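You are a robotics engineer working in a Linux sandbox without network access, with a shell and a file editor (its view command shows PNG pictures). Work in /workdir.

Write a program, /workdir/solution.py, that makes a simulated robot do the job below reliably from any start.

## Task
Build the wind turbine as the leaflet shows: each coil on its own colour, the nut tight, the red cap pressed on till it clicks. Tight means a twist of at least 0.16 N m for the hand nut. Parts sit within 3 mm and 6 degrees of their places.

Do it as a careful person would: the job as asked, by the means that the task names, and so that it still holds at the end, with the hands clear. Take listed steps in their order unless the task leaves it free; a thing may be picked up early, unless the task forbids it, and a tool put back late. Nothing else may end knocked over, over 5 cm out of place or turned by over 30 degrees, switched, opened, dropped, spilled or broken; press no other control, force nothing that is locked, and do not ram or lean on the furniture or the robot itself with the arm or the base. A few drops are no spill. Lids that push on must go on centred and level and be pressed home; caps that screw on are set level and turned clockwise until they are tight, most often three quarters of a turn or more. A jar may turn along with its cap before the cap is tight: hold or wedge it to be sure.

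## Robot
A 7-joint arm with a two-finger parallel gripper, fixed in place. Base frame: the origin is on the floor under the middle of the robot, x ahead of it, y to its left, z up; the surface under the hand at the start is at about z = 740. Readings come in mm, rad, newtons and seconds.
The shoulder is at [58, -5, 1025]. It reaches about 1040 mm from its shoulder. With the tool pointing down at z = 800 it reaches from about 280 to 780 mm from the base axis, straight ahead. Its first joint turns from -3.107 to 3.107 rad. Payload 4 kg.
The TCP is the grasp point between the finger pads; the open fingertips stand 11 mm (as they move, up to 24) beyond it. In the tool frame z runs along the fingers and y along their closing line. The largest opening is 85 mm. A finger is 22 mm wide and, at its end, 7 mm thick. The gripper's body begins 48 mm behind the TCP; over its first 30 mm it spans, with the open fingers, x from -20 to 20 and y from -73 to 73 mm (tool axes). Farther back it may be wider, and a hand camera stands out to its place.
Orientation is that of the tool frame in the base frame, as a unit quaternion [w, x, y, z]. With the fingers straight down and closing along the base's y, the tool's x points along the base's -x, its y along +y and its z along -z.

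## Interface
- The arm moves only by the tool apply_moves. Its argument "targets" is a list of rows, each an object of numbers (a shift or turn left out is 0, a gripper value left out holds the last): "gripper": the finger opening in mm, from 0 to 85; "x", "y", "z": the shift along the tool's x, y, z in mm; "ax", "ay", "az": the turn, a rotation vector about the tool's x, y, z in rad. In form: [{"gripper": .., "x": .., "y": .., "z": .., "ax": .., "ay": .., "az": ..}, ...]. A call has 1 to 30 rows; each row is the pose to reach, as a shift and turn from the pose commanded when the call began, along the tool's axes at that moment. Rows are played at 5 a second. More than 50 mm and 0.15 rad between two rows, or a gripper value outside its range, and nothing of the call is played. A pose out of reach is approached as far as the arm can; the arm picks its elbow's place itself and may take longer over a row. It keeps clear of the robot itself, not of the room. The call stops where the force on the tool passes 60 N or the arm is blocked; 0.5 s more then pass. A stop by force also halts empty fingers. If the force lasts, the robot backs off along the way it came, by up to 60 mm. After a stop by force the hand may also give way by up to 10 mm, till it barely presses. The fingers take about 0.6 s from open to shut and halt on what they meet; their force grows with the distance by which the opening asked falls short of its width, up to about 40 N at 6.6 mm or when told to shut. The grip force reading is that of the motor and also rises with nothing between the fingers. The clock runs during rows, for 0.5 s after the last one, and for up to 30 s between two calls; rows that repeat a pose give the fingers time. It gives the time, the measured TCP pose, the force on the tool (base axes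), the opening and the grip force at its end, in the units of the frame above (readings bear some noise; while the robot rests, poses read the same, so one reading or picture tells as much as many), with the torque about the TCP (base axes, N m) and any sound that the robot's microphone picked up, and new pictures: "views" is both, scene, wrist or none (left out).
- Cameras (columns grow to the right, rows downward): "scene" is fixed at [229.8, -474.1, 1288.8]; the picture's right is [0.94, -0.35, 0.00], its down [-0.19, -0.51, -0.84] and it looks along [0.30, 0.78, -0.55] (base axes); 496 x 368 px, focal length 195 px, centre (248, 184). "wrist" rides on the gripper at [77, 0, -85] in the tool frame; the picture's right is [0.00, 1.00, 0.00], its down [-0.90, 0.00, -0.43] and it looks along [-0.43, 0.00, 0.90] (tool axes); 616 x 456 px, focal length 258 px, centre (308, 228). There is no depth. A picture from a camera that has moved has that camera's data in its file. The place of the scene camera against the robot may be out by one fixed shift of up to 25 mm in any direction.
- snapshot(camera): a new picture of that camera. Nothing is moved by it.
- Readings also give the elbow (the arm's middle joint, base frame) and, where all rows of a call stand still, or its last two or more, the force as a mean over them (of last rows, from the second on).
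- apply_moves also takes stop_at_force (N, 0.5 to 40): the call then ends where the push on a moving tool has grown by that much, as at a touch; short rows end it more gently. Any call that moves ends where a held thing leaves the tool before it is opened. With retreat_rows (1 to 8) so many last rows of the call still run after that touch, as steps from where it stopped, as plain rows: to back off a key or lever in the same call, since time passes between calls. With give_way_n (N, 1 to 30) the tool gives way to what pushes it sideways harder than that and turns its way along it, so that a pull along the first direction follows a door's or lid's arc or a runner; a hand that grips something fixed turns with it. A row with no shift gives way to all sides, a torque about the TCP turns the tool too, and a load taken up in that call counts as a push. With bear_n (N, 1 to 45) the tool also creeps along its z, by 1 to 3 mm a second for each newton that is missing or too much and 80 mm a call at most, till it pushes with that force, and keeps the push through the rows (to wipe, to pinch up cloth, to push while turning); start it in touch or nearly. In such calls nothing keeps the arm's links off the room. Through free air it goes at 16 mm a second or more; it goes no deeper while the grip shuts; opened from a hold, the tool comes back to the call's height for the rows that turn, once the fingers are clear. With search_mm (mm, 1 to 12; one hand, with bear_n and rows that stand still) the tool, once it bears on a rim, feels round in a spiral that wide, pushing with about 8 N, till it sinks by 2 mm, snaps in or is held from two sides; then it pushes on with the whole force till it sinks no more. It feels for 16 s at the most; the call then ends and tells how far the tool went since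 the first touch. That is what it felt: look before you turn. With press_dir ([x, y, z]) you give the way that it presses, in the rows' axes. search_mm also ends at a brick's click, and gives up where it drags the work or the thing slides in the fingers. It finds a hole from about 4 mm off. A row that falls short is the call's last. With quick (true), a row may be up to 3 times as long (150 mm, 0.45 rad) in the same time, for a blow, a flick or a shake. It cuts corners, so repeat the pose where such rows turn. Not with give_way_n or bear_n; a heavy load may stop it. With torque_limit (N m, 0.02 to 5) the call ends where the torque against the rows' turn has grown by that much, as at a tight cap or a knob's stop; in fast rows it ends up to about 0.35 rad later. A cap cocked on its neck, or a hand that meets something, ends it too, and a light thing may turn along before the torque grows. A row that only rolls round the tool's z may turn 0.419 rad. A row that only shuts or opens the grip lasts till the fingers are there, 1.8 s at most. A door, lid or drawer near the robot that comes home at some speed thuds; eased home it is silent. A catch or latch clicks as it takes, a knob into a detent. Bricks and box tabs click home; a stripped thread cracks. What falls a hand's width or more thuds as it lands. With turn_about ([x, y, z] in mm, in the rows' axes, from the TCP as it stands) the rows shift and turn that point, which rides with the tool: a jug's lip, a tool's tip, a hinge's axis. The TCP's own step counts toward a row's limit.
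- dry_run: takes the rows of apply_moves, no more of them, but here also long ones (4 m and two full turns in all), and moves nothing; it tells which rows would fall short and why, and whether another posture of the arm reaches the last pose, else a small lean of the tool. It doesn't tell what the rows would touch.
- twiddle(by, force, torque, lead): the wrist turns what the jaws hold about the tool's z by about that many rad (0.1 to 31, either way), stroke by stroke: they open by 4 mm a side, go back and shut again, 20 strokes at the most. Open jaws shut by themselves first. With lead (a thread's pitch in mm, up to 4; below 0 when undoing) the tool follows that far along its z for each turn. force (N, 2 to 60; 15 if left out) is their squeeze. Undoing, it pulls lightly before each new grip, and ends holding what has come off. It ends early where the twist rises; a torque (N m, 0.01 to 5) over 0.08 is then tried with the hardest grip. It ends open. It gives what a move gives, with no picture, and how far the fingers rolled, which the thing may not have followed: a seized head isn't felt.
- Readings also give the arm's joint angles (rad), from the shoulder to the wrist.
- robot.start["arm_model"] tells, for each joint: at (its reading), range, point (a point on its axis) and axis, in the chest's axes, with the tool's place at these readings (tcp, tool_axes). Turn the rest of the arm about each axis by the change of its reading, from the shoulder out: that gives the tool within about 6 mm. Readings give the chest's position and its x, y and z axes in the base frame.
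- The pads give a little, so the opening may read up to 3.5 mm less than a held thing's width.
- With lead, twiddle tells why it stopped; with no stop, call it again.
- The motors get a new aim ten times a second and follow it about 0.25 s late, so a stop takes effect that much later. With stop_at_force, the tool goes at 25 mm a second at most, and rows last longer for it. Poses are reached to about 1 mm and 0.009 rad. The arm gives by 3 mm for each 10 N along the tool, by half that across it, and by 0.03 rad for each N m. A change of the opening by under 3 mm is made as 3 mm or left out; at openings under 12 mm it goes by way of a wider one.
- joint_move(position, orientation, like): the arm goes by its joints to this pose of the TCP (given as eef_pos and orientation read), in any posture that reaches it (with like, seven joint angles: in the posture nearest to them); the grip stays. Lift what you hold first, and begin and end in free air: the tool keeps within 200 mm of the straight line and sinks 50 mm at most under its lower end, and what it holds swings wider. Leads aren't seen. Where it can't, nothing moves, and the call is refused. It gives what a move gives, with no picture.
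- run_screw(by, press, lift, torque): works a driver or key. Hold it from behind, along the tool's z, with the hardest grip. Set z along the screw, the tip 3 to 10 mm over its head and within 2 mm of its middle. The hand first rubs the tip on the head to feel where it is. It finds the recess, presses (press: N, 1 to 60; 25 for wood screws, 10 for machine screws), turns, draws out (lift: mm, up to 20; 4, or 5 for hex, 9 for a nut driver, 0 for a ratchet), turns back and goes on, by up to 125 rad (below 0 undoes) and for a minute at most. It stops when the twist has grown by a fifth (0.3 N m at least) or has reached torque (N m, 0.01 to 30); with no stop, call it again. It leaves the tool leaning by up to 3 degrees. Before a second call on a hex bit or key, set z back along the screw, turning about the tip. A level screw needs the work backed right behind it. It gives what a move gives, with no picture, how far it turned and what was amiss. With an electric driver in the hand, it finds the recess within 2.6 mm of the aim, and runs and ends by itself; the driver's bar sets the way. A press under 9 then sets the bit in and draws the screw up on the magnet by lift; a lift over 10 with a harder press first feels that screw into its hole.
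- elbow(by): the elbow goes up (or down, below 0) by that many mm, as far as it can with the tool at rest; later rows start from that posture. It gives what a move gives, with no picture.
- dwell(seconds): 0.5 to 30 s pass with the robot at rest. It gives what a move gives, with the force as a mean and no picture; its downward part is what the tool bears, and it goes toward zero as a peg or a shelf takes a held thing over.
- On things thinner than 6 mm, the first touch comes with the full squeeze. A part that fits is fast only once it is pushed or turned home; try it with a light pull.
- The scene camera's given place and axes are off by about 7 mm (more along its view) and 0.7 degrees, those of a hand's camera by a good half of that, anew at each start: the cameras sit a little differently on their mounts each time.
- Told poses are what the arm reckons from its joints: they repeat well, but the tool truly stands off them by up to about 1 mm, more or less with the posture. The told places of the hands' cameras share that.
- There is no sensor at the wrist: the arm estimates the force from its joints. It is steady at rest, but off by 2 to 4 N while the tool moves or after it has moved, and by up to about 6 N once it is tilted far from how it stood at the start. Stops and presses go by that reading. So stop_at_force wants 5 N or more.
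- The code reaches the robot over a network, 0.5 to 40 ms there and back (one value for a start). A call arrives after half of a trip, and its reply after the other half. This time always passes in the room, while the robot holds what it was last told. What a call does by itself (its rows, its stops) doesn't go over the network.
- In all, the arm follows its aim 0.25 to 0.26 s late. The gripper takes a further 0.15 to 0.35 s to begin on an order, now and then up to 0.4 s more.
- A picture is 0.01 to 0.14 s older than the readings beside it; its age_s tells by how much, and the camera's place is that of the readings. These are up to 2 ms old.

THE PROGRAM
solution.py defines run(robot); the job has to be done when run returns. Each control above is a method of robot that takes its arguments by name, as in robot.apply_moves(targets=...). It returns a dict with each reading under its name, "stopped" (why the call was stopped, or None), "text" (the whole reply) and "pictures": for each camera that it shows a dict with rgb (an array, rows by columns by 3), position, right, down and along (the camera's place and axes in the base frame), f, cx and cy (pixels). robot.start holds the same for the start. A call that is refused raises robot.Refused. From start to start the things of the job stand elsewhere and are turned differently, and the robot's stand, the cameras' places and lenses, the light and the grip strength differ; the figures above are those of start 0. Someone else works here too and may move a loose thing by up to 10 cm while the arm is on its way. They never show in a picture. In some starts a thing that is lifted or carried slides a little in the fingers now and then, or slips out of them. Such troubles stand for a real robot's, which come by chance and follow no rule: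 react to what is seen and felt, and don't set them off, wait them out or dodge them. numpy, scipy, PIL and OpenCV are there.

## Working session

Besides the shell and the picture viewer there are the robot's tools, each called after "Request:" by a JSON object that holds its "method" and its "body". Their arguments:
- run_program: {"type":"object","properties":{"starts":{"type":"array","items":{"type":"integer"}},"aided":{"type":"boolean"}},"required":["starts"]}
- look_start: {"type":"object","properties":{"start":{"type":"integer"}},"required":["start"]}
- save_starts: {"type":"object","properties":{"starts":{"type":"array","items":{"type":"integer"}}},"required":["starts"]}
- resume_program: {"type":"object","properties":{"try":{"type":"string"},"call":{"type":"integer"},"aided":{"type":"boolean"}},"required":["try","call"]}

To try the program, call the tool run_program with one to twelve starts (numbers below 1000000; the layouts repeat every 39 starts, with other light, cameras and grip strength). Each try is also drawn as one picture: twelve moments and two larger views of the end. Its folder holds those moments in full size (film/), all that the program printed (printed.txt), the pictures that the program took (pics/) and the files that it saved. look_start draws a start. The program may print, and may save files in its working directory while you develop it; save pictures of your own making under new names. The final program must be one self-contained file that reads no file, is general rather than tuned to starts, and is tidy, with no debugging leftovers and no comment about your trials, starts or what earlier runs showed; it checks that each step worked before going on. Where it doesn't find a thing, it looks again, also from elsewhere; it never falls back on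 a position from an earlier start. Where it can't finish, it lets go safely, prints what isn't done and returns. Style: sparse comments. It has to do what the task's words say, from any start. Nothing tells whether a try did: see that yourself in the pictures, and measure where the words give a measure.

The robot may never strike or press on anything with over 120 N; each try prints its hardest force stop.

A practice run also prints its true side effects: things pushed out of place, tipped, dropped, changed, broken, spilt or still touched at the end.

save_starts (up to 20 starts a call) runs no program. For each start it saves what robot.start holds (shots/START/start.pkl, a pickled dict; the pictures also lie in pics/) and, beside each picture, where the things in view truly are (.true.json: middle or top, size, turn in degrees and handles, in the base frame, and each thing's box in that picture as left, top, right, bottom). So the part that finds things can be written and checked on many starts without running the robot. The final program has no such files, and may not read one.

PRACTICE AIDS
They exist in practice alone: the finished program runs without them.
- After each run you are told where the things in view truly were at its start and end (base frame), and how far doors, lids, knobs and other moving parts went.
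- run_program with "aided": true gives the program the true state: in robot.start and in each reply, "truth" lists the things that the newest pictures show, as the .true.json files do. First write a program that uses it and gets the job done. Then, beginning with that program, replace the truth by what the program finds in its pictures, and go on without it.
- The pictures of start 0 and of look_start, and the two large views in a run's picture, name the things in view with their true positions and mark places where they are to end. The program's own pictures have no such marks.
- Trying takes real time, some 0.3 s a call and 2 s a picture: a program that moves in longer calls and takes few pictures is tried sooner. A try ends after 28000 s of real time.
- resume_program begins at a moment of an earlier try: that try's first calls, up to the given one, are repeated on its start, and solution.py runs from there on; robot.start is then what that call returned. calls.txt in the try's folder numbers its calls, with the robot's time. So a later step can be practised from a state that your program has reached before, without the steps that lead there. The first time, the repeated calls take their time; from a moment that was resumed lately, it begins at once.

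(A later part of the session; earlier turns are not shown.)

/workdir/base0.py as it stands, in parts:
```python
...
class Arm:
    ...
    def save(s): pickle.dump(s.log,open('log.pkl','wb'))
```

```bash
cd /workdir && cat src/c2_survey.py
```

```text
# ---------------------------------------------------------------- finding things on the table

CELL, CORNER, CELLS = 1.5, np.array([180.0, -720.0]), (600, 1060)


def turned(probes, limit, step):
    """Trials of a set of probes in several turns; a probe is a stronger point, a weaker point and a channel."""
    return [(probes, a * DEG) for a in range(0, limit, step)]


def ringed(*sets):
    """A trial for each set of rings; a ring is a stronger radius, a weaker radius and a channel."""
    return [([(polar(strong, a), polar(weak, a), channel)
              for strong, weak, channel in rings for a in np.arange(16) * np.pi / 8], 0.0) for rings in sets]


# For each kind: the height at which to look, and the trials; a second set of rings is for a sunlit part.
PROBES = {
    "base": (BASE_TOP, turned([(seat_offset(k) + polar(17, a), seat_offset(k) + polar(28, a), COLOURS[k % 3])
                               for k in range(6) for a in k * 60 * DEG + np.arange(4) * np.pi / 2], 180, 6)),
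    "scoop": (45, turned([(polar(27, a), polar(r, a), "teal") for r in (15, 39) for a in np.linspace(0, np.pi, 9)]
                         + [(polar(27, a), polar(27, b), "teal") for a, b in ((0, -0.6), (np.pi, np.pi + 0.6))],
                         360, 12)),
    "magnet disc": (6, ringed([(90, 80, "light"), (92, 68, "light")])),
    "pegged disc": (5, ringed([(80, 90, "light"), (68, 92, "light")])),
    "cover disc": (5, ringed([(80, 90, "warm")], [(78, 96, "yellow")])),
    "bearing": (12, ringed([(13.6, 10.2, "light"), (6.9, 10.2, "light")])),
    "bush": (10, ringed([(8.5, 14.5, "yellow"), (8.5, 14.5, "warm")])),
    "nut": (13, ringed([(23, 13.5, "light"), (8, 1.5, "light")])),
    "cap": (10, ringed([(6, 15, "red")])),
    **{c + " coil": (16, ringed([(14.5, 22, c), (10, 2, c)], [(10, 2, "light"), (2, 30, c)])) for c in COLOURS}}


class Chart:
    """Views laid over each other on a level grid, leaving out the hand and the built parts."""

    def __init__(self, views, table, built=()):
        self.views, self.table, self.layers = views, table, {}
        self.masks = [self.weights(view, built) for view in views]

    def weights(self, view, built):
        """Per pixel: most where the table is seen steeply."""
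        rows, columns = view.rgb.shape[:2]
        uv = np.stack(np.meshgrid(np.arange(2, columns, 4), np.arange(2, rows, 4)), -1) - 0.5
        rays = unit(np.dstack([(uv - view.centre) / view.f, np.ones(uv.shape[:2])])) @ view.pose[:3, :3].T
        weight = view.shows(view.eye + 400 * rays, margin=5) * np.maximum(-rays[..., 2], 0) ** 4
        for thing in built:
            cylinders = thing.cylinders() + [0, 0, 2, 0, 0]
            cylinders = cylinders[cylinders[:, 4] > self.table + 1]
            weight *= ~ray_hits_cylinders(view.eye, view.eye + rays.reshape(-1, 3) * 900, cylinders,
                                          False).reshape(weight.shape)
        return cv2.resize(weight.astype(np.float32), (columns, rows), interpolation=cv2.INTER_NEAREST)

    def warp(self, view, image, height):
        K = np.array([[view.f, 0, view.centre[0]], [0, view.f, view.centre[1]], [0, 0, 1]])
        plane = np.c_[[0, CELL, 0], [CELL, 0, 0], np.r_[CORNER, self.table + height] - view.eye]
        H = K @ view.pose[:3, :3].T @ plane
        ahead = H[2, 0] * np.arange(CELLS[1]) + H[2, 1] * np.arange(CELLS[0])[:, None] + H[2, 2] > 0
        return cv2.warpPerspective(image, H, CELLS[::-1], flags=cv2.INTER_LINEAR | cv2.WARP_INVERSE_MAP) * ahead

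    def layer(self, channel, height):
        if (channel, height) not in self.layers:
            total, weight = np.zeros(CELLS, np.float32), np.full(CELLS, 1e-4, np.float32)
            for view, mask in zip(self.views, self.masks):
                total += self.warp(view, view.channels[CHANNEL_INDEX[channel]] * mask, height)
                weight += self.warp(view, mask, height)
            self.layers[channel, height] = np.where(weight > 0.02, total / weight, np.float32(np.nan))
        return self.layers[channel, height]

    def value(self, channel, height, point):
        return sample(self.layer(channel, height), ((point[:2] - CORNER) / CELL)[None, ::-1])[0]

    def candidates(self, kind):
        """Poses on the table at which a kind's probes answer, with their scores, the best first."""
        (height, trials), pad = PROBES[kind], 66
        layers = {c: np.pad(self.layer(c, height), pad, constant_values=np.nan)
                  for c in {p[2] for probes, _ in trials for p in probes}}

        def moved(channel, offset):
            i, j = np.round(offset[:2] / CELL).astype(int) + pad
            return layers[channel][i:i + CELLS[0], j:j + CELLS[1]]

        best, yaw = np.zeros(CELLS, np.float32), np.zeros(CELLS)
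        for probes, turn in trials:
            R, score = rot(UP * turn), np.zeros(CELLS, np.float32)
            for strong, weak, channel in probes:
                step = moved(channel, R @ strong) - moved(channel, R @ weak)
                score += np.fmin(np.fmax(step, -25), 25 + 0.1 * np.fmax(step, 0)) / (25 * len(probes))
            yaw[score > best] = turn
            best = np.maximum(best, score)
        while best.max() > 0.2:
            i, j = np.unravel_index(best.argmax(), CELLS)
            yield flat(np.r_[CORNER + CELL * np.array([i, j]), self.table], yaw[i, j]), best[i, j]
            cv2.circle(best, (int(j), int(i)), int(SHAPES[kind].radius / CELL), 0, -1)

    def best_views(self, point, count=3):
        seeing = [v for v in self.views if v.shows(point + UP * 10, margin=5)]
        return sorted(seeing, key=lambda v: gap(v.eye, point))[:count]

    def examine(self, kind, guess, others):
        shape, views = SHAPES[kind], self.best_views(guess[:3, 3])
        if not views:
            return Fit(guess, 0.0, 0)
        turn = {"scoop": 14, "base": 6}.get(kind, 60 if shape.period else 0)
        guess = search(views, shape, guess, others, 4.5, turn * DEG, 1.5)
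        fit = refine(views, shape, guess, others, reaches=(2, 1.5))
        if not colour_fits(views, kind, fit.pose):
            return fit._replace(quality=0.0)
        pose = find_pegs(views, kind, fit.pose)
        return fit if np.allclose(pose, fit.pose) else refine(views, shape, pose, others, reaches=(2, 1.5))

    def find(self, wanted, known, least=0.5):
        """Up to the wanted number of each kind, best fits first, clear of what is known."""
        things = list(known)
        for group in (["base"], ["cover disc"], ["magnet disc", "pegged disc"], ["scoop"],
                      [c + " coil" for c in COLOURS] + ["bearing", "bush", "cap"], ["nut"]):
            fits = []
            for kind in filter(wanted.get, group):
                clear = (c for c in self.candidates(kind) if not any(overlap(Thing(kind, c[0]), t) for t in things))
                for guess, score in itertools.islice(clear, wanted[kind] + 5):
                    fit = self.examine(kind, guess, things)
                    fits.append((fit.quality * min(score, 1), Thing(kind, fit.pose)))
            left = dict(wanted)
            for merit, thing in sorted(fits, key=lambda f: -f[0]):
                thing.merit = merit; FITS.append((thing.kind, thing.at[:2], merit))  #dbg
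                if merit > least and left[thing.kind] and not any(overlap(thing, t) for t in things):
                    left[thing.kind] -= 1
                    things.append(thing)
        return things[len(known):]

    def stub_behind(self, base):
        """Whether the black stub on the base's rim is on the side of its -x."""
        ahead, behind = (self.value("light", 12, carry(base.pose, np.array([x, 0, 0]))) for x in (93, -93))
        return behind < ahead

    def clutter(self, things):
        """Points on whatever else stands on or behind the table, and the cells of bare table."""
        bare = np.zeros(CELLS, bool)
        for view, mask in zip(self.views, self.masks):
            bare |= self.warp(view, table_pixels(view, mask > 0.05).astype(np.float32), 0) > 0.5
        bare = bare.astype(np.uint8)
        for thing in things:
            i, j = ((thing.at[:2] - CORNER) / CELL).astype(int)
            cv2.circle(bare, (int(j), int(i)), int((thing.shape.radius + 14) / CELL), 1, -1)
        bare = patches(cv2.morphologyEx(opened(bare, 5), cv2.MORPH_CLOSE, disk(17)), 30000) > 0
        depth = distance_transform_edt(~bare)[::8, ::8] * CELL
        behind = np.maximum.accumulate(bare, 0)[::8, ::8] & (depth > 3) & (depth < 200)
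        tops = self.table + np.minimum(10 + 1.7 * depth[behind], 270)
        return np.c_[CORNER + 8 * CELL * np.argwhere(behind), tops], bare


def disk(radius):
    return cv2.getStructuringElement(cv2.MORPH_ELLIPSE, (2 * radius + 1,) * 2)


def opened(mask, radius):
    return cv2.morphologyEx(mask.astype(np.uint8), cv2.MORPH_OPEN, disk(radius))


def patches(mask, area):
    _, labels, stats, _ = cv2.connectedComponentsWithStats(mask)
    return ((labels > 0) & (stats[labels, cv2.CC_STAT_AREA] > area)).astype(np.uint8)


def table_pixels(view, valid):
    """Where a picture shows wide, even patches of grey; sunlight tints them a little."""
    rgb = cv2.blur(view.rgb, (4, 4))
    light, upper = rgb.mean(2), slice(len(rgb) // 2)
    tint = (np.ptp(rgb, axis=2) - 2) / (light + 1)
    level = np.percentile(light[upper][tint[upper] < 0.1], 30)
    even = valid & (light > 0.58 * level) & (np.hypot(*np.gradient(light)) < 1 + 0.015 * light)
    grey = tint < np.interp(light / level, (1, 1.5), (0.1, 0.22))
    return cv2.dilate(patches(opened(even & grey, 3), 5000), disk(6))


def overlap(a, b):
    if gap(a.at, b.at) > a.shape.radius + b.shape.radius:
        return False
    p, q = a.cylinders(), b.cylinders()
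    apart = np.linalg.norm(p[:, None, :2] - q[:, :2], axis=-1) - p[:, None, 2] - q[:, 2]
    apart = np.maximum(apart, np.maximum(p[:, None, 3] - q[:, 4], q[:, 3] - p[:, None, 4]))
    return apart.min() < -3 or (a.kind == b.kind and np.linalg.norm(a.at - b.at) < 20)


def white_balance(views, table):
    """Gains that make the table grey, with a brightness of 130."""
    points = np.array([(x, y, table) for x in range(420, 780, 10) for y in range(-400, 600, 10)], float)
    colours = []
    for view in views:
        u, v = view.project(points[view.shows(points, margin=5)]).astype(int).T
        colours.append(view.rgb[v, u])
    colours = np.concatenate(colours) + 1
    tint = np.median(colours / colours.mean(1, keepdims=True), 0)
    return 130 / tint / np.median(colours.mean(1))
```

```bash
cd /workdir && cp solution.py sol_final_v7d.py && cp -r src src_v7d && md5sum solution.py; python3 -c "print([(n,n%39) for n in (3001,4420,51234,70007,123456)])"
```

```text
e1dcc65c86a226a94ccb3bc11c26b1ec  solution.py
[(3001, 37), (4420, 13), (51234, 27), (70007, 2), (123456, 21)]
```

Request:
{"method": "run_program", "body": {"starts": [36,37,38,3002,4420,51234,70007,123456]}}

```text
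start 36: the program ran to its end; ended at 954 s after 460 calls; force stops 0; side effects: none; picture: runs/043_start36/film.png
truly, at the start (base frame, mm): turbine base middle [597.0, 100.0, 864.0], turned -90.0 degrees; red coil middle [407.0, 124.0, 748.0], turned 52.0 degrees; yellow coil middle [344.0, 206.0, 748.0], turned 0.0 degrees; blue coil middle [446.0, 189.0, 748.0], turned -73.0 degrees; red coil middle [383.0, 265.0, 748.0], turned -102.0 degrees; yellow coil middle [378.0, 59.0, 748.0], turned 5.0 degrees; blue coil middle [424.0, 383.0, 748.0], turned 158.0 degrees; ball bearing middle [370.0, 331.0, 746.0], turned 0.0 degrees; magnet disc middle [609.0, 317.0, 753.0], turned -72.0 degrees; wind scoop middle [407.0, -11.0, 775.0], turned -83.0 degrees; wind scoop middle [374.0, -127.0, 775.0], turned -145.0 degrees; wind scoop middle [381.0, -323.0, 775.0], turned 85.0 degrees; wind scoop middle [453.0, -276.0, 775.0], turned 2.0 degrees; wind scoop middle [464.0, -130.0, 775.0], turned -89.0 degrees; wind scoop middle [675.0, -347.0, 775.0], turned 164.0 degrees; pegged disc middle [610.0, -110.0, 751.0], turned -50.0 degrees
truly, at the end (base frame, mm): turbine base middle [597.0, 100.0, 864.0], turned -90.0 degrees; magnet disc middle [590.0, 100.0, 793.0], turned -90.0 degrees; wind scoop middle [639.0, 86.0, 888.0], turned -29.0 degrees; wind scoop middle [554.0, 66.0, 888.0], turned -149.0 degrees; wind scoop middle [543.0, 115.0, 823.0], turned 150.0 degrees; wind scoop middle [602.0, 52.0, 823.0], turned -90.0 degrees; pegged disc middle [590.0, 101.0, 859.0], turned 151.0 degrees; cover disc middle [591.0, 100.0, 924.0], turned 150.0 degrees; hand nut middle [590.0, 100.0, 968.0], turned -72.0 degrees; rain cap middle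 [590.0, 100.0, 988.0], turned 101.0 degrees
The turbine is built.

start 37: the program ran to its end; ended at 1124 s after 529 calls; force stops 0; side effects: none; picture: runs/043_start37/film.png
truly, at the start (base frame, mm): turbine base middle [674.0, 122.0, 864.0], turned -89.0 degrees; red coil middle [426.0, 488.0, 748.0], turned 72.0 degrees; yellow coil middle [471.0, 194.0, 748.0], turned -87.0 degrees; blue coil middle [529.0, 117.0, 748.0], turned -144.0 degrees; red coil middle [540.0, 486.0, 748.0], turned -177.0 degrees; yellow coil middle [468.0, 94.0, 748.0], turned -92.0 degrees; blue coil middle [497.0, 336.0, 748.0], turned 115.0 degrees; ball bearing middle [501.0, 414.0, 746.0], turned -124.0 degrees; magnet disc middle [669.0, 413.0, 753.0], turned 84.0 degrees; wind scoop middle [431.0, 19.0, 775.0], turned -131.0 degrees; wind scoop middle [419.0, -89.0, 775.0], turned -89.0 degrees; wind scoop middle [602.0, -304.0, 775.0], turned 60.0 degrees; wind scoop middle [522.0, 13.0, 775.0], turned -108.0 degrees; wind scoop middle [520.0, -78.0, 775.0], turned -107.0 degrees; wind scoop middle [443.0, -202.0, 775.0], turned -11.0 degrees; pegged disc middle [675.0, -79.0, 751.0], turned -90.0 degrees
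truly, at the end (base frame, mm): turbine base middle [661.0, 165.0, 864.0], turned -88.0 degrees; ball bearing middle [654.0, 165.0, 942.0], turned 167.0 degrees; magnet disc middle [654.0, 165.0, 793.0], turned -88.0 degrees; wind scoop middle [619.0, 129.0, 888.0], turned -149.0 degrees; wind scoop middle [606.0, 178.0, 823.0], turned 152.0 degrees; wind scoop middle [641.0, 214.0, 888.0], turned 92.0 degrees; pegged disc middle [654.0, 164.0, 859.0], turned -88.0 degrees; cover disc middle [654.0, 165.0, 924.0], turned 32.0 degrees; hand nut middle [654.0, 164.0, 968.0], turned -164.0 degrees; rain cap middle [654.0, 164.0, 988.0], turned -116.0 degrees
The turbine is built.

start 38: the program ran to its end; ended at 961 s after 451 calls; force stops 0; side effects: none; picture: runs/043_start38/film.png
truly, at the start (base frame, mm): turbine base middle [578.0, 96.0, 864.0], turned -90.0 degrees; red coil middle [410.0, 60.0, 748.0], turned 49.0 degrees; yellow coil middle [412.0, 138.0, 748.0], turned -71.0 degrees; blue coil middle [282.0, 168.0, 748.0], turned 53.0 degrees; red coil middle [328.0, 245.0, 748.0], turned 130.0 degrees; yellow coil middle [321.0, 57.0, 748.0], turned 170.0 degrees; blue coil middle [379.0, 398.0, 748.0], turned -22.0 degrees; ball bearing middle [346.0, 123.0, 746.0], turned 136.0 degrees; magnet disc middle [590.0, 347.0, 753.0], turned -85.0 degrees; wind scoop middle [303.0, -17.0, 775.0], turned -109.0 degrees; wind scoop middle [335.0, -162.0, 775.0], turned 126.0 degrees; wind scoop middle [508.0, -186.0, 775.0], turned -85.0 degrees; wind scoop middle [512.0, -86.0, 775.0], turned -137.0 degrees; wind scoop middle [408.0, -114.0, 775.0], turned -84.0 degrees; wind scoop middle [646.0, -85.0, 775.0], turned 45.0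 degrees; pegged disc middle [722.0, -307.0, 751.0], turned -21.0 degrees
truly, at the end (base frame, mm): turbine base middle [579.0, 98.0, 864.0], turned -89.0 degrees; ball bearing middle [572.0, 98.0, 942.0], turned -165.0 degrees; magnet disc middle [572.0, 98.0, 793.0], turned -91.0 degrees; wind scoop middle [620.0, 83.0, 888.0], turned -31.0 degrees; wind scoop middle [582.0, 49.0, 823.0], turned -91.0 degrees; wind scoop middle [525.0, 114.0, 823.0], turned 149.0 degrees; wind scoop middle [534.0, 65.0, 888.0], turned -152.0 degrees; pegged disc middle [572.0, 99.0, 859.0], turned 29.0 degrees; cover disc middle [572.0, 99.0, 924.0], turned -91.0 degrees; hand nut middle [572.0, 98.0, 968.0], turned -131.0 degrees; rain cap middle [572.0, 98.0, 988.0], turned 150.0 degrees
The turbine is built.

start 3002: the program ran to its end; ended at 881 s after 416 calls; force stops 0; side effects: none; picture: runs/043_start3002/film.png
truly, at the start (base frame, mm): turbine base middle [578.0, 96.0, 864.0], turned -90.0 degrees; red coil middle [410.0, 60.0, 748.0], turned 49.0 degrees; yellow coil middle [412.0, 138.0, 748.0], turned -71.0 degrees; blue coil middle [282.0, 168.0, 748.0], turned 53.0 degrees; red coil middle [328.0, 245.0, 748.0], turned 130.0 degrees; yellow coil middle [321.0, 57.0, 748.0], turned 170.0 degrees; blue coil middle [379.0, 398.0, 748.0], turned -22.0 degrees; ball bearing middle [346.0, 123.0, 746.0], turned 136.0 degrees; magnet disc middle [590.0, 347.0, 753.0], turned -85.0 degrees; wind scoop middle [303.0, -17.0, 775.0], turned -109.0 degrees; wind scoop middle [335.0, -162.0, 775.0], turned 126.0 degrees; wind scoop middle [508.0, -186.0, 775.0], turned -85.0 degrees; wind scoop middle [512.0, -86.0, 775.0], turned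 -137.0 degrees; wind scoop middle [408.0, -114.0, 775.0], turned -84.0 degrees; wind scoop middle [646.0, -85.0, 775.0], turned 45.0 degrees; pegged disc middle [722.0, -307.0, 751.0], turned -21.0 degrees
truly, at the end (base frame, mm): turbine base middle [578.0, 96.0, 864.0], turned -90.0 degrees; ball bearing middle [571.0, 96.0, 942.0], turned -164.0 degrees; magnet disc middle [572.0, 96.0, 793.0], turned -89.0 degrees; wind scoop middle [620.0, 82.0, 888.0], turned -30.0 degrees; wind scoop middle [584.0, 47.0, 823.0], turned -89.0 degrees; wind scoop middle [524.0, 110.0, 823.0], turned 151.0 degrees; wind scoop middle [535.0, 62.0, 888.0], turned -149.0 degrees; pegged disc middle [572.0, 97.0, 859.0], turned 30.0 degrees; cover disc middle [572.0, 97.0, 924.0], turned -90.0 degrees; brass collar middle [572.0, 96.0, 954.0], turned 74.0 degrees; hand nut middle [571.0, 96.0, 968.0], turned -131.0 degrees; rain cap middle [571.0, 96.0, 988.0], turned 91.0 degrees
The turbine is built.

start 4420: the program ran to its end; ended at 837 s after 394 calls; force stops 0; side effects: none; picture: runs/043_start4420/film.png
truly, at the start (base frame, mm): turbine base middle [647.0, 150.0, 864.0], turned -90.0 degrees; red coil middle [509.0, 356.0, 748.0], turned 176.0 degrees; yellow coil middle [470.0, 446.0, 748.0], turned -3.0 degrees; blue coil middle [432.0, 221.0, 748.0], turned 1.0 degrees; red coil middle [446.0, 332.0, 748.0], turned 78.0 degrees; yellow coil middle [429.0, 116.0, 748.0], turned -90.0 degrees; blue coil middle [409.0, 405.0, 748.0], turned -77.0 degrees; ball bearing middle [774.0, 533.0, 746.0], turned 140.0 degrees; magnet disc middle [657.0, 362.0, 753.0], turned -69.0 degrees; wind scoop middle [439.0, 16.0, 775.0], turned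 -91.0 degrees; wind scoop middle [678.0, -284.0, 775.0], turned 16.0 degrees; wind scoop middle [443.0, -199.0, 775.0], turned -131.0 degrees; wind scoop middle [499.0, 18.0, 775.0], turned -80.0 degrees; wind scoop middle [498.0, -93.0, 775.0], turned -109.0 degrees; wind scoop middle [521.0, -198.0, 775.0], turned -84.0 degrees; pegged disc middle [660.0, -60.0, 751.0], turned -50.0 degrees
truly, at the end (base frame, mm): turbine base middle [647.0, 150.0, 864.0], turned -90.0 degrees; magnet disc middle [640.0, 151.0, 793.0], turned -90.0 degrees; wind scoop middle [688.0, 135.0, 888.0], turned -31.0 degrees; wind scoop middle [592.0, 166.0, 823.0], turned 150.0 degrees; wind scoop middle [603.0, 117.0, 888.0], turned -150.0 degrees; wind scoop middle [651.0, 101.0, 823.0], turned -90.0 degrees; pegged disc middle [640.0, 151.0, 859.0], turned 149.0 degrees; cover disc middle [640.0, 151.0, 924.0], turned -91.0 degrees
The turbine is built.

start 51234: the program ran to its end; ended at 1001 s after 470 calls; force stops 0; side effects: none; picture: runs/043_start51234/film.png
truly, at the start (base frame, mm): turbine base middle [685.0, -20.0, 864.0], turned -90.0 degrees; red coil middle [526.0, 98.0, 748.0], turned -60.0 degrees; yellow coil middle [503.0, -1.0, 748.0], turned -89.0 degrees; blue coil middle [454.0, 62.0, 748.0], turned -138.0 degrees; red coil middle [455.0, 125.0, 748.0], turned 165.0 degrees; yellow coil middle [448.0, -18.0, 748.0], turned -85.0 degrees; blue coil middle [533.0, 258.0, 748.0], turned -128.0 degrees; ball bearing middle [440.0, 253.0, 746.0], turned 27.0 degrees; magnet disc middle [679.0, 208.0, 753.0], turned -74.0 degrees; wind scoop middle [436.0, -117.0, 775.0], turned -12.0 degrees; wind scoop middle [385.0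, -354.0, 775.0], turned 75.0 degrees; wind scoop middle [460.0, -369.0, 775.0], turned 121.0 degrees; wind scoop middle [551.0, -159.0, 775.0], turned -87.0 degrees; wind scoop middle [478.0, -182.0, 775.0], turned 173.0 degrees; wind scoop middle [558.0, -443.0, 775.0], turned 77.0 degrees; pegged disc middle [675.0, -282.0, 751.0], turned -86.0 degrees
truly, at the end (base frame, mm): turbine base middle [685.0, -20.0, 864.0], turned -90.0 degrees; ball bearing middle [678.0, -20.0, 942.0], turned -54.0 degrees; magnet disc middle [678.0, -21.0, 793.0], turned -90.0 degrees; wind scoop middle [727.0, -36.0, 888.0], turned -31.0 degrees; wind scoop middle [689.0, -70.0, 823.0], turned -90.0 degrees; wind scoop middle [642.0, -54.0, 888.0], turned -150.0 degrees; wind scoop middle [630.0, -6.0, 823.0], turned 150.0 degrees; pegged disc middle [679.0, -20.0, 859.0], turned -90.0 degrees; cover disc middle [679.0, -20.0, 924.0], turned -91.0 degrees; brass collar middle [679.0, -20.0, 954.0], turned 124.0 degrees; hand nut middle [678.0, -20.0, 968.0], turned 118.0 degrees; rain cap middle [678.0, -20.0, 988.0], turned -86.0 degrees
The turbine is built.

start 70007: the program ran to its end; ended at 958 s after 471 calls; force stops 0; side effects: none; picture: runs/043_start70007/film.png
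truly, at the start (base frame, mm): turbine base middle [647.0, 0.0, 864.0], turned -90.0 degrees; red coil middle [421.0, 74.0, 748.0], turned 37.0 degrees; yellow coil middle [547.0, 207.0, 748.0], turned -7.0 degrees; blue coil middle [424.0, -3.0, 748.0], turned 91.0 degrees; red coil middle [439.0, 309.0, 748.0], turned -29.0 degrees; yellow coil middle [450.0, -229.0, 748.0], turned -163.0 degrees; blue coil middle [514.0, 281.0, 748.0], turned -30.0 degrees; ball bearing middle [468.0, 209.0, 746.0], turned -113.0 degrees; magnet disc middle [692.0, 236.0, 753.0], turned -79.0 degrees; wind scoop middle [439.0, -105.0, 775.0], turned -168.0 degrees; wind scoop middle [434.0, -367.0, 775.0], turned -175.0 degrees; wind scoop middle [616.0, -456.0, 775.0], turned -54.0 degrees; wind scoop middle [511.0, -149.0, 775.0], turned -86.0 degrees; wind scoop middle [515.0, -268.0, 775.0], turned -96.0 degrees; wind scoop middle [462.0, -442.0, 775.0], turned 60.0 degrees; pegged disc middle [672.0, -251.0, 751.0], turned -50.0 degrees
truly, at the end (base frame, mm): turbine base middle [701.0, -57.0, 864.0], turned -83.0 degrees; ball bearing middle [693.0, -58.0, 942.0], turned 163.0 degrees; magnet disc middle [693.0, -58.0, 793.0], turned 157.0 degrees; wind scoop middle [643.0, -49.0, 823.0], turned 158.0 degrees; wind scoop middle [743.0, -67.0, 888.0], turned -23.0 degrees; wind scoop middle [710.0, -105.0, 823.0], turned -84.0 degrees; wind scoop middle [661.0, -97.0, 888.0], turned -143.0 degrees; pegged disc middle [693.0, -58.0, 859.0], turned -83.0 degrees; cover disc middle [693.0, -58.0, 924.0], turned -83.0 degrees; hand nut middle [694.0, -58.0, 968.0], turned 71.0 degrees; rain cap middle [694.0, -58.0, 988.0], turned -99.0 degrees
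The turbine is built.

start 123456: the program ran to its end; ended at 888 s after 422 calls; force stops 0; side effects: none; picture: runs/043_start123456/film.png
truly, at the start (base frame, mm): turbine base middle [643.0, 153.0, 864.0], turned -89.0 degrees; yellow coil middle [450.0, 252.0, 748.0], turned -91.0 degrees; blue coil middle [500.0, 182.0, 748.0], turned -171.0 degrees; red coil middle [531.0, 292.0, 748.0], turned -106.0 degrees; yellow coil middle [431.0, 114.0, 748.0], turned 65.0 degrees; blue coil middle [469.0, 356.0, 748.0], turned -107.0 degrees; magnet disc middle [674.0, 382.0, 753.0], turned -76.0 degrees; wind scoop middle [419.0, 1.0, 775.0], turned 166.0 degrees; wind scoop middle [434.0, -83.0, 775.0], turned -87.0 degrees; wind scoop middle [465.0, -175.0, 775.0], turned 9.0 degrees; wind scoop middle [507.0, 18.0, 775.0], turned -82.0 degrees; wind scoop middle [496.0, -85.0, 775.0], turned -91.0 degrees; wind scoop middle [632.0, -321.0, 775.0], turned -13.0 degrees; pegged disc middle [660.0, -60.0, 751.0], turned -50.0 degrees; cover disc middle [669.0, 619.0, 751.0], turned 157.0 degrees; ball bearing middle [396.0, 187.0, 746.0], turned 172.0 degrees
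truly, at the end (base frame, mm): turbine base middle [643.0, 153.0, 864.0], turned -89.0 degrees; magnet disc middle [636.0, 152.0, 793.0], turned -90.0 degrees; wind scoop middle [684.0, 139.0, 888.0], turned -30.0 degrees; wind scoop middle [600.0, 119.0, 888.0], turned -150.0 degrees; wind scoop middle [588.0, 167.0, 823.0], turned 150.0 degrees; wind scoop middle [648.0, 103.0, 823.0], turned -90.0 degrees; pegged disc middle [636.0, 154.0, 859.0], turned 150.0 degrees; cover disc middle [636.0, 153.0, 924.0], turned 150.0 degrees
The turbine is built.
```

```bash
cd /workdir; cat ends.py check_final.py check_events.py; OMP_NUM_THREADS=1 python3 ends.py runs/043*; OMP_NUM_THREADS=1 python3 check_final.py runs/043*
```

```text
# the end of each try, side by side, cut round the turbine
import sys,glob,json
from PIL import Image,ImageDraw
import numpy as np
ims=[]
for r in sys.argv[1:]:
    f=sorted(glob.glob(r+'/pics/*wrist.png'),key=lambda f:int(f.split('/')[-1].split('_')[0]))[-1]
    im=Image.open(f).convert('RGB').resize((308,228)); ImageDraw.Draw(im).text((3,3),r.split('/')[1],fill=(0,255,0)); ims.append(np.array(im))
while len(ims)%4: ims.append(ims[0]*0)
Image.fromarray(np.vstack([np.hstack(ims[i:i+4]) for i in range(0,len(ims),4)])).save('v/a.png')
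# for tries without a log: the base with its coils, and where the table was looked over again
import sys,glob,json,re
import numpy as np, cv2
from PIL import Image,ImageDraw
import importlib.util
sp=importlib.util.spec_from_file_location('S','sol_final_v6a.py'); S=importlib.util.module_from_spec(sp); sp.loader.exec_module(S)
def load(f):
    d=json.load(open(f[:-3]+'json')); d['rgb']=np.array(Image.open(f).convert('RGB')); return d
def pics(r): return sorted(glob.glob(r+'/pics/*wrist.png'),key=lambda f:int(f.split('/')[-1].split('_')[0]))
def tool(f):
    d=json.load(open(f[:-3]+'json')); ax=np.c_[d['right'],d['down'],d['along']]
    return S.frame(d['position'],S.Rotation.from_matrix(ax).as_matrix())@np.linalg.inv(S.LENS)
if __name__=='__main__':
    out=[]
    for r in sys.argv[1:]:
        fs=pics(r); T=[tool(f) for f in fs]
        over=[abs(t[2,3]-1040)<4 and abs(S.heading(t)[1]+25*S.DEG)<0.02 and abs(S.heading(t)[0])<0.03 for t in T]
        firsts=[i for i in range(1,len(fs)) if over[i] and not over[i-1]]
        print(r,'overviews begin at picture',firsts,'of',len(fs))
        c=T[-1][:3,3]  # over the shaft at the end
        best=None
        for i,f in enumerate(fs):
            if S.gap(T[i][:3,3],c)>90 or not 800<T[i][2,3]<1060: continue
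            v=S.View(load(f),85,np.zeros(6),np.ones(3))
            p=np.r_[c[:2],774]+S.polar(56,np.arange(0,6.28,0.1))
            uv=v.project(p)
            if not ((uv>5)&(uv<[610,450])).all(): continue
            rgb=S.sample(v.rgb,uv); sat=np.ptp(rgb,axis=1)/rgb.max(1)>0.4
            blue=(sat&(rgb[:,2]>rgb[:,1]*1.2)).sum(); warm=(sat&(rgb[:,0]>rgb[:,2])).sum()
            if blue>=3 and warm>=12: best=(i,v)
        i,v=best
        u=v.project(np.r_[c[:2],770][None])[0]; h=int(95*v.f/np.linalg.norm(v.eye-np.r_[c[:2],770]))+12
        im=Image.open(fs[i]).convert('RGB').crop((u[0]-h,u[1]-h,u[0]+h,u[1]+h)).resize((320,320),Image.LANCZOS)
        ImageDraw.Draw(im).text((3,3),f"{r.split('/')[1]} #{i}",fill=(0,255,0)); out.append(np.array(im))
    while len(out)%4: out.append(out[0]*0)
    Image.fromarray(np.vstack([np.hstack(out[i:i+4]) for i in range(0,len(out),4)])).save('v/b.png')
import sys
from check_final import *
rows=[]
for r in sys.argv[2:]:
    fs=pics(r); T=[tool(f) for f in fs]
    over=[abs(t[2,3]-1040)<4 and abs(S.heading(t)[1]+25*S.DEG)<0.02 and abs(S.heading(t)[0])<0.03 for t in T]
    for i in [i for i in range(2,len(fs)) if over[i] and not over[i-1]]:
        row=[]
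        for k in (i-3,i-2,i-1):
            im=Image.open(fs[k]).convert('RGB').resize((270,200),Image.LANCZOS)
            ImageDraw.Draw(im).text((3,3),f"{r.split('/')[1]} #{k} z{T[k][2,3]:.0f}",fill=(0,255,0)); row.append(np.array(im))
        rows.append(np.hstack(row+[np.zeros((200,10,3),np.uint8)]))
if len(rows)%2: rows.append(rows[0]*0)
Image.fromarray(np.vstack([np.hstack(rows[i:i+2]) for i in range(0,len(rows),2)])).save(sys.argv[1])
runs/043_start123456 overviews begin at picture [1] of 145
runs/043_start3002 overviews begin at picture [1] of 145
runs/043_start36 overviews begin at picture [1, 30] of 164
runs/043_start37 overviews begin at picture [1, 10, 47, 89] of 195
runs/043_start38 overviews begin at picture [1, 111] of 159
runs/043_start4420 overviews begin at picture [1] of 139
runs/043_start51234 overviews begin at picture [1, 62] of 166
runs/043_start70007 overviews begin at picture [1, 10] of 167
```

View /workdir/v/a.png

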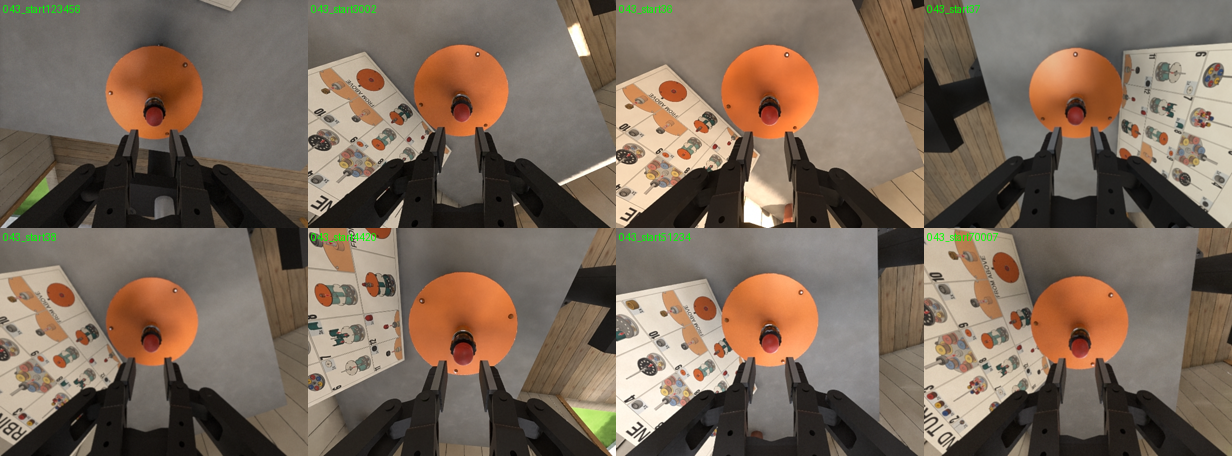

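View /workdir/v/b.png

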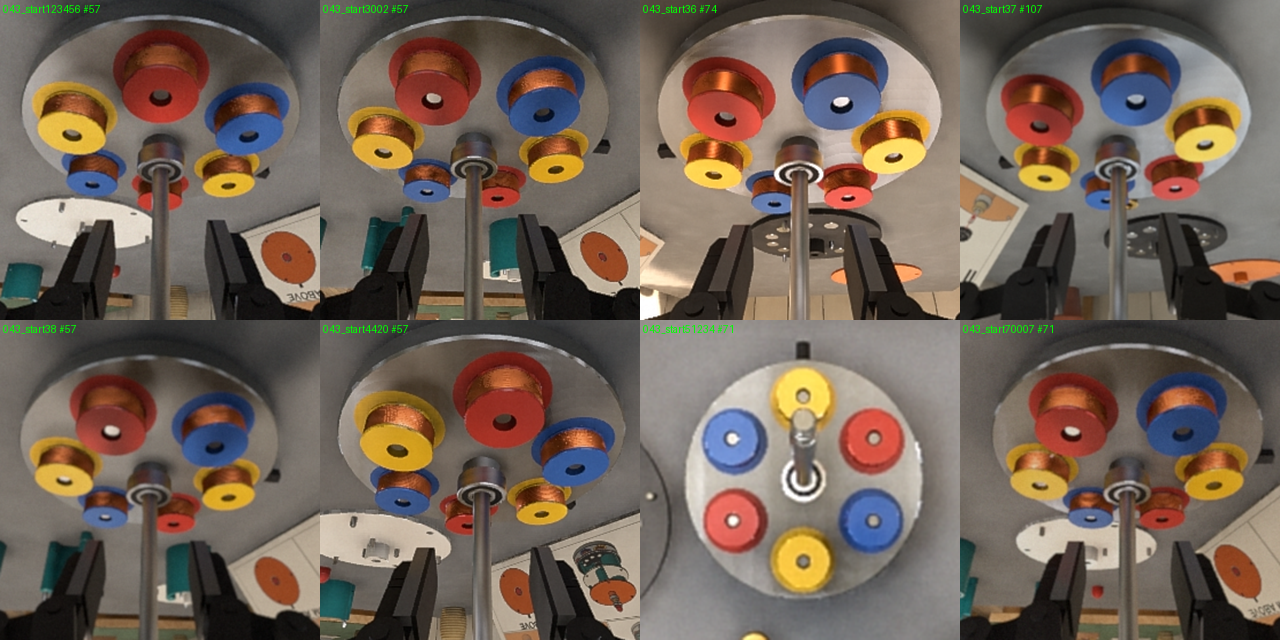

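```bash
cd /workdir && OMP_NUM_THREADS=1 python3 check_events.py v/c.png runs/043*; python3 - <<'E'
from PIL import Image
a=Image.open('/workdir/runs/043_start4420/film.png'); b=Image.open('/workdir/runs/043_start123456/film.png')
o=Image.new('RGB',(1280,400)); o.paste(a.crop((0,600,640,1000)),(0,0)); o.paste(b.crop((0,600,640,1000)),(640,0)); o.save('/workdir/v/d.png')
E
for r in runs/043*; do echo $r $(cat $r/printed.txt); done; head -3 runs/043_start36/calls.txt
```

```text
runs/043_start123456 The turbine is built.
runs/043_start3002 The turbine is built.
runs/043_start36 The turbine is built.
runs/043_start37 The turbine is built.
runs/043_start38 The turbine is built.
runs/043_start4420 The turbine is built.
runs/043_start51234 The turbine is built.
runs/043_start70007 The turbine is built.
1 1.4 s apply_moves
2 2.9 s apply_moves
3 9.4 s joint_move
```

View /workdir/v/c.png

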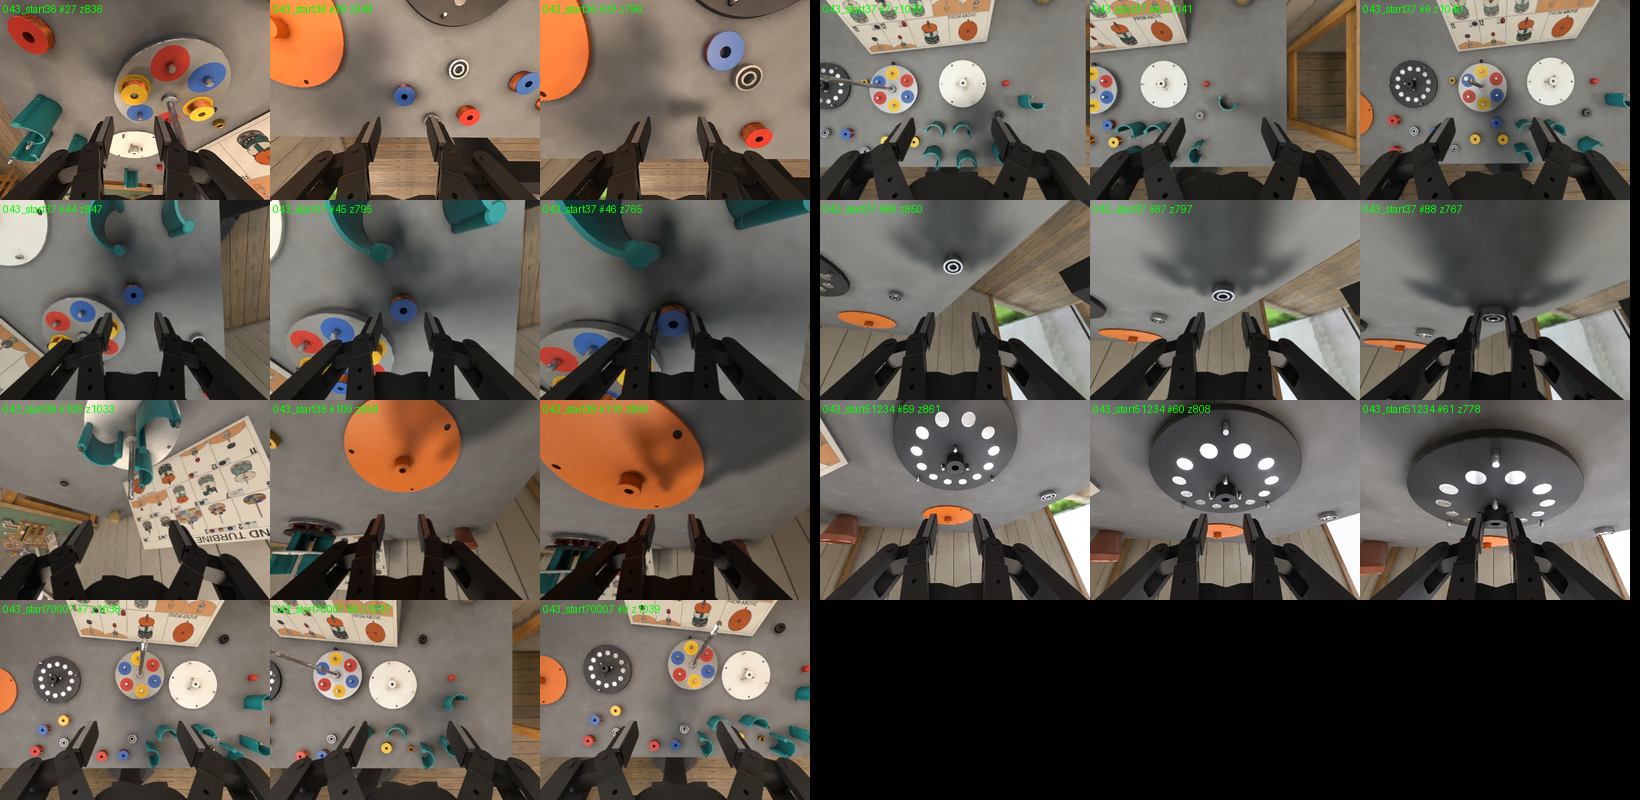

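View /workdir/v/d.png

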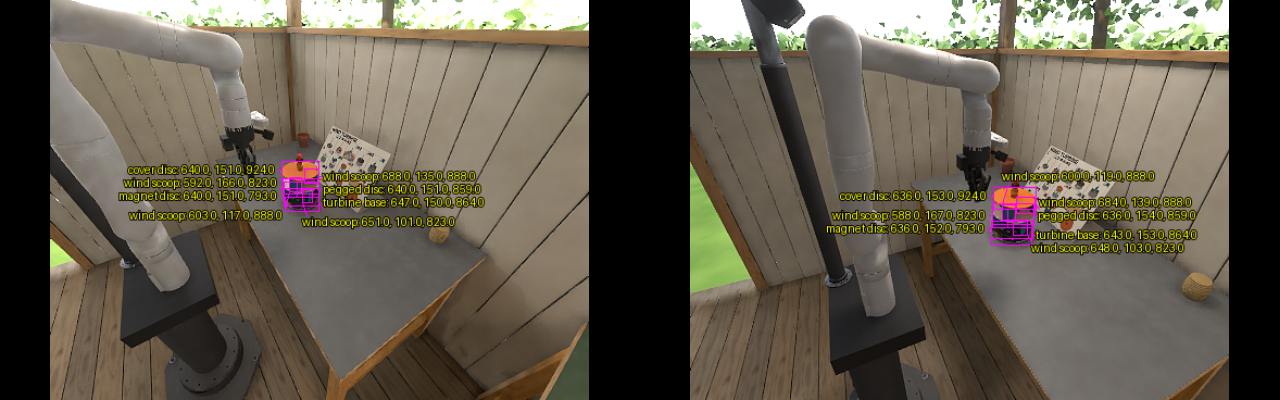

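```bash
cd /workdir && md5sum solution.py; python3 -c "print([(n,n%39) for n in (242,318,905,2718,16180,31415,250000,777001)])"
```

```text
e1dcc65c86a226a94ccb3bc11c26b1ec  solution.py
[(242, 8), (318, 6), (905, 8), (2718, 27), (16180, 34), (31415, 20), (250000, 10), (777001, 4)]
```

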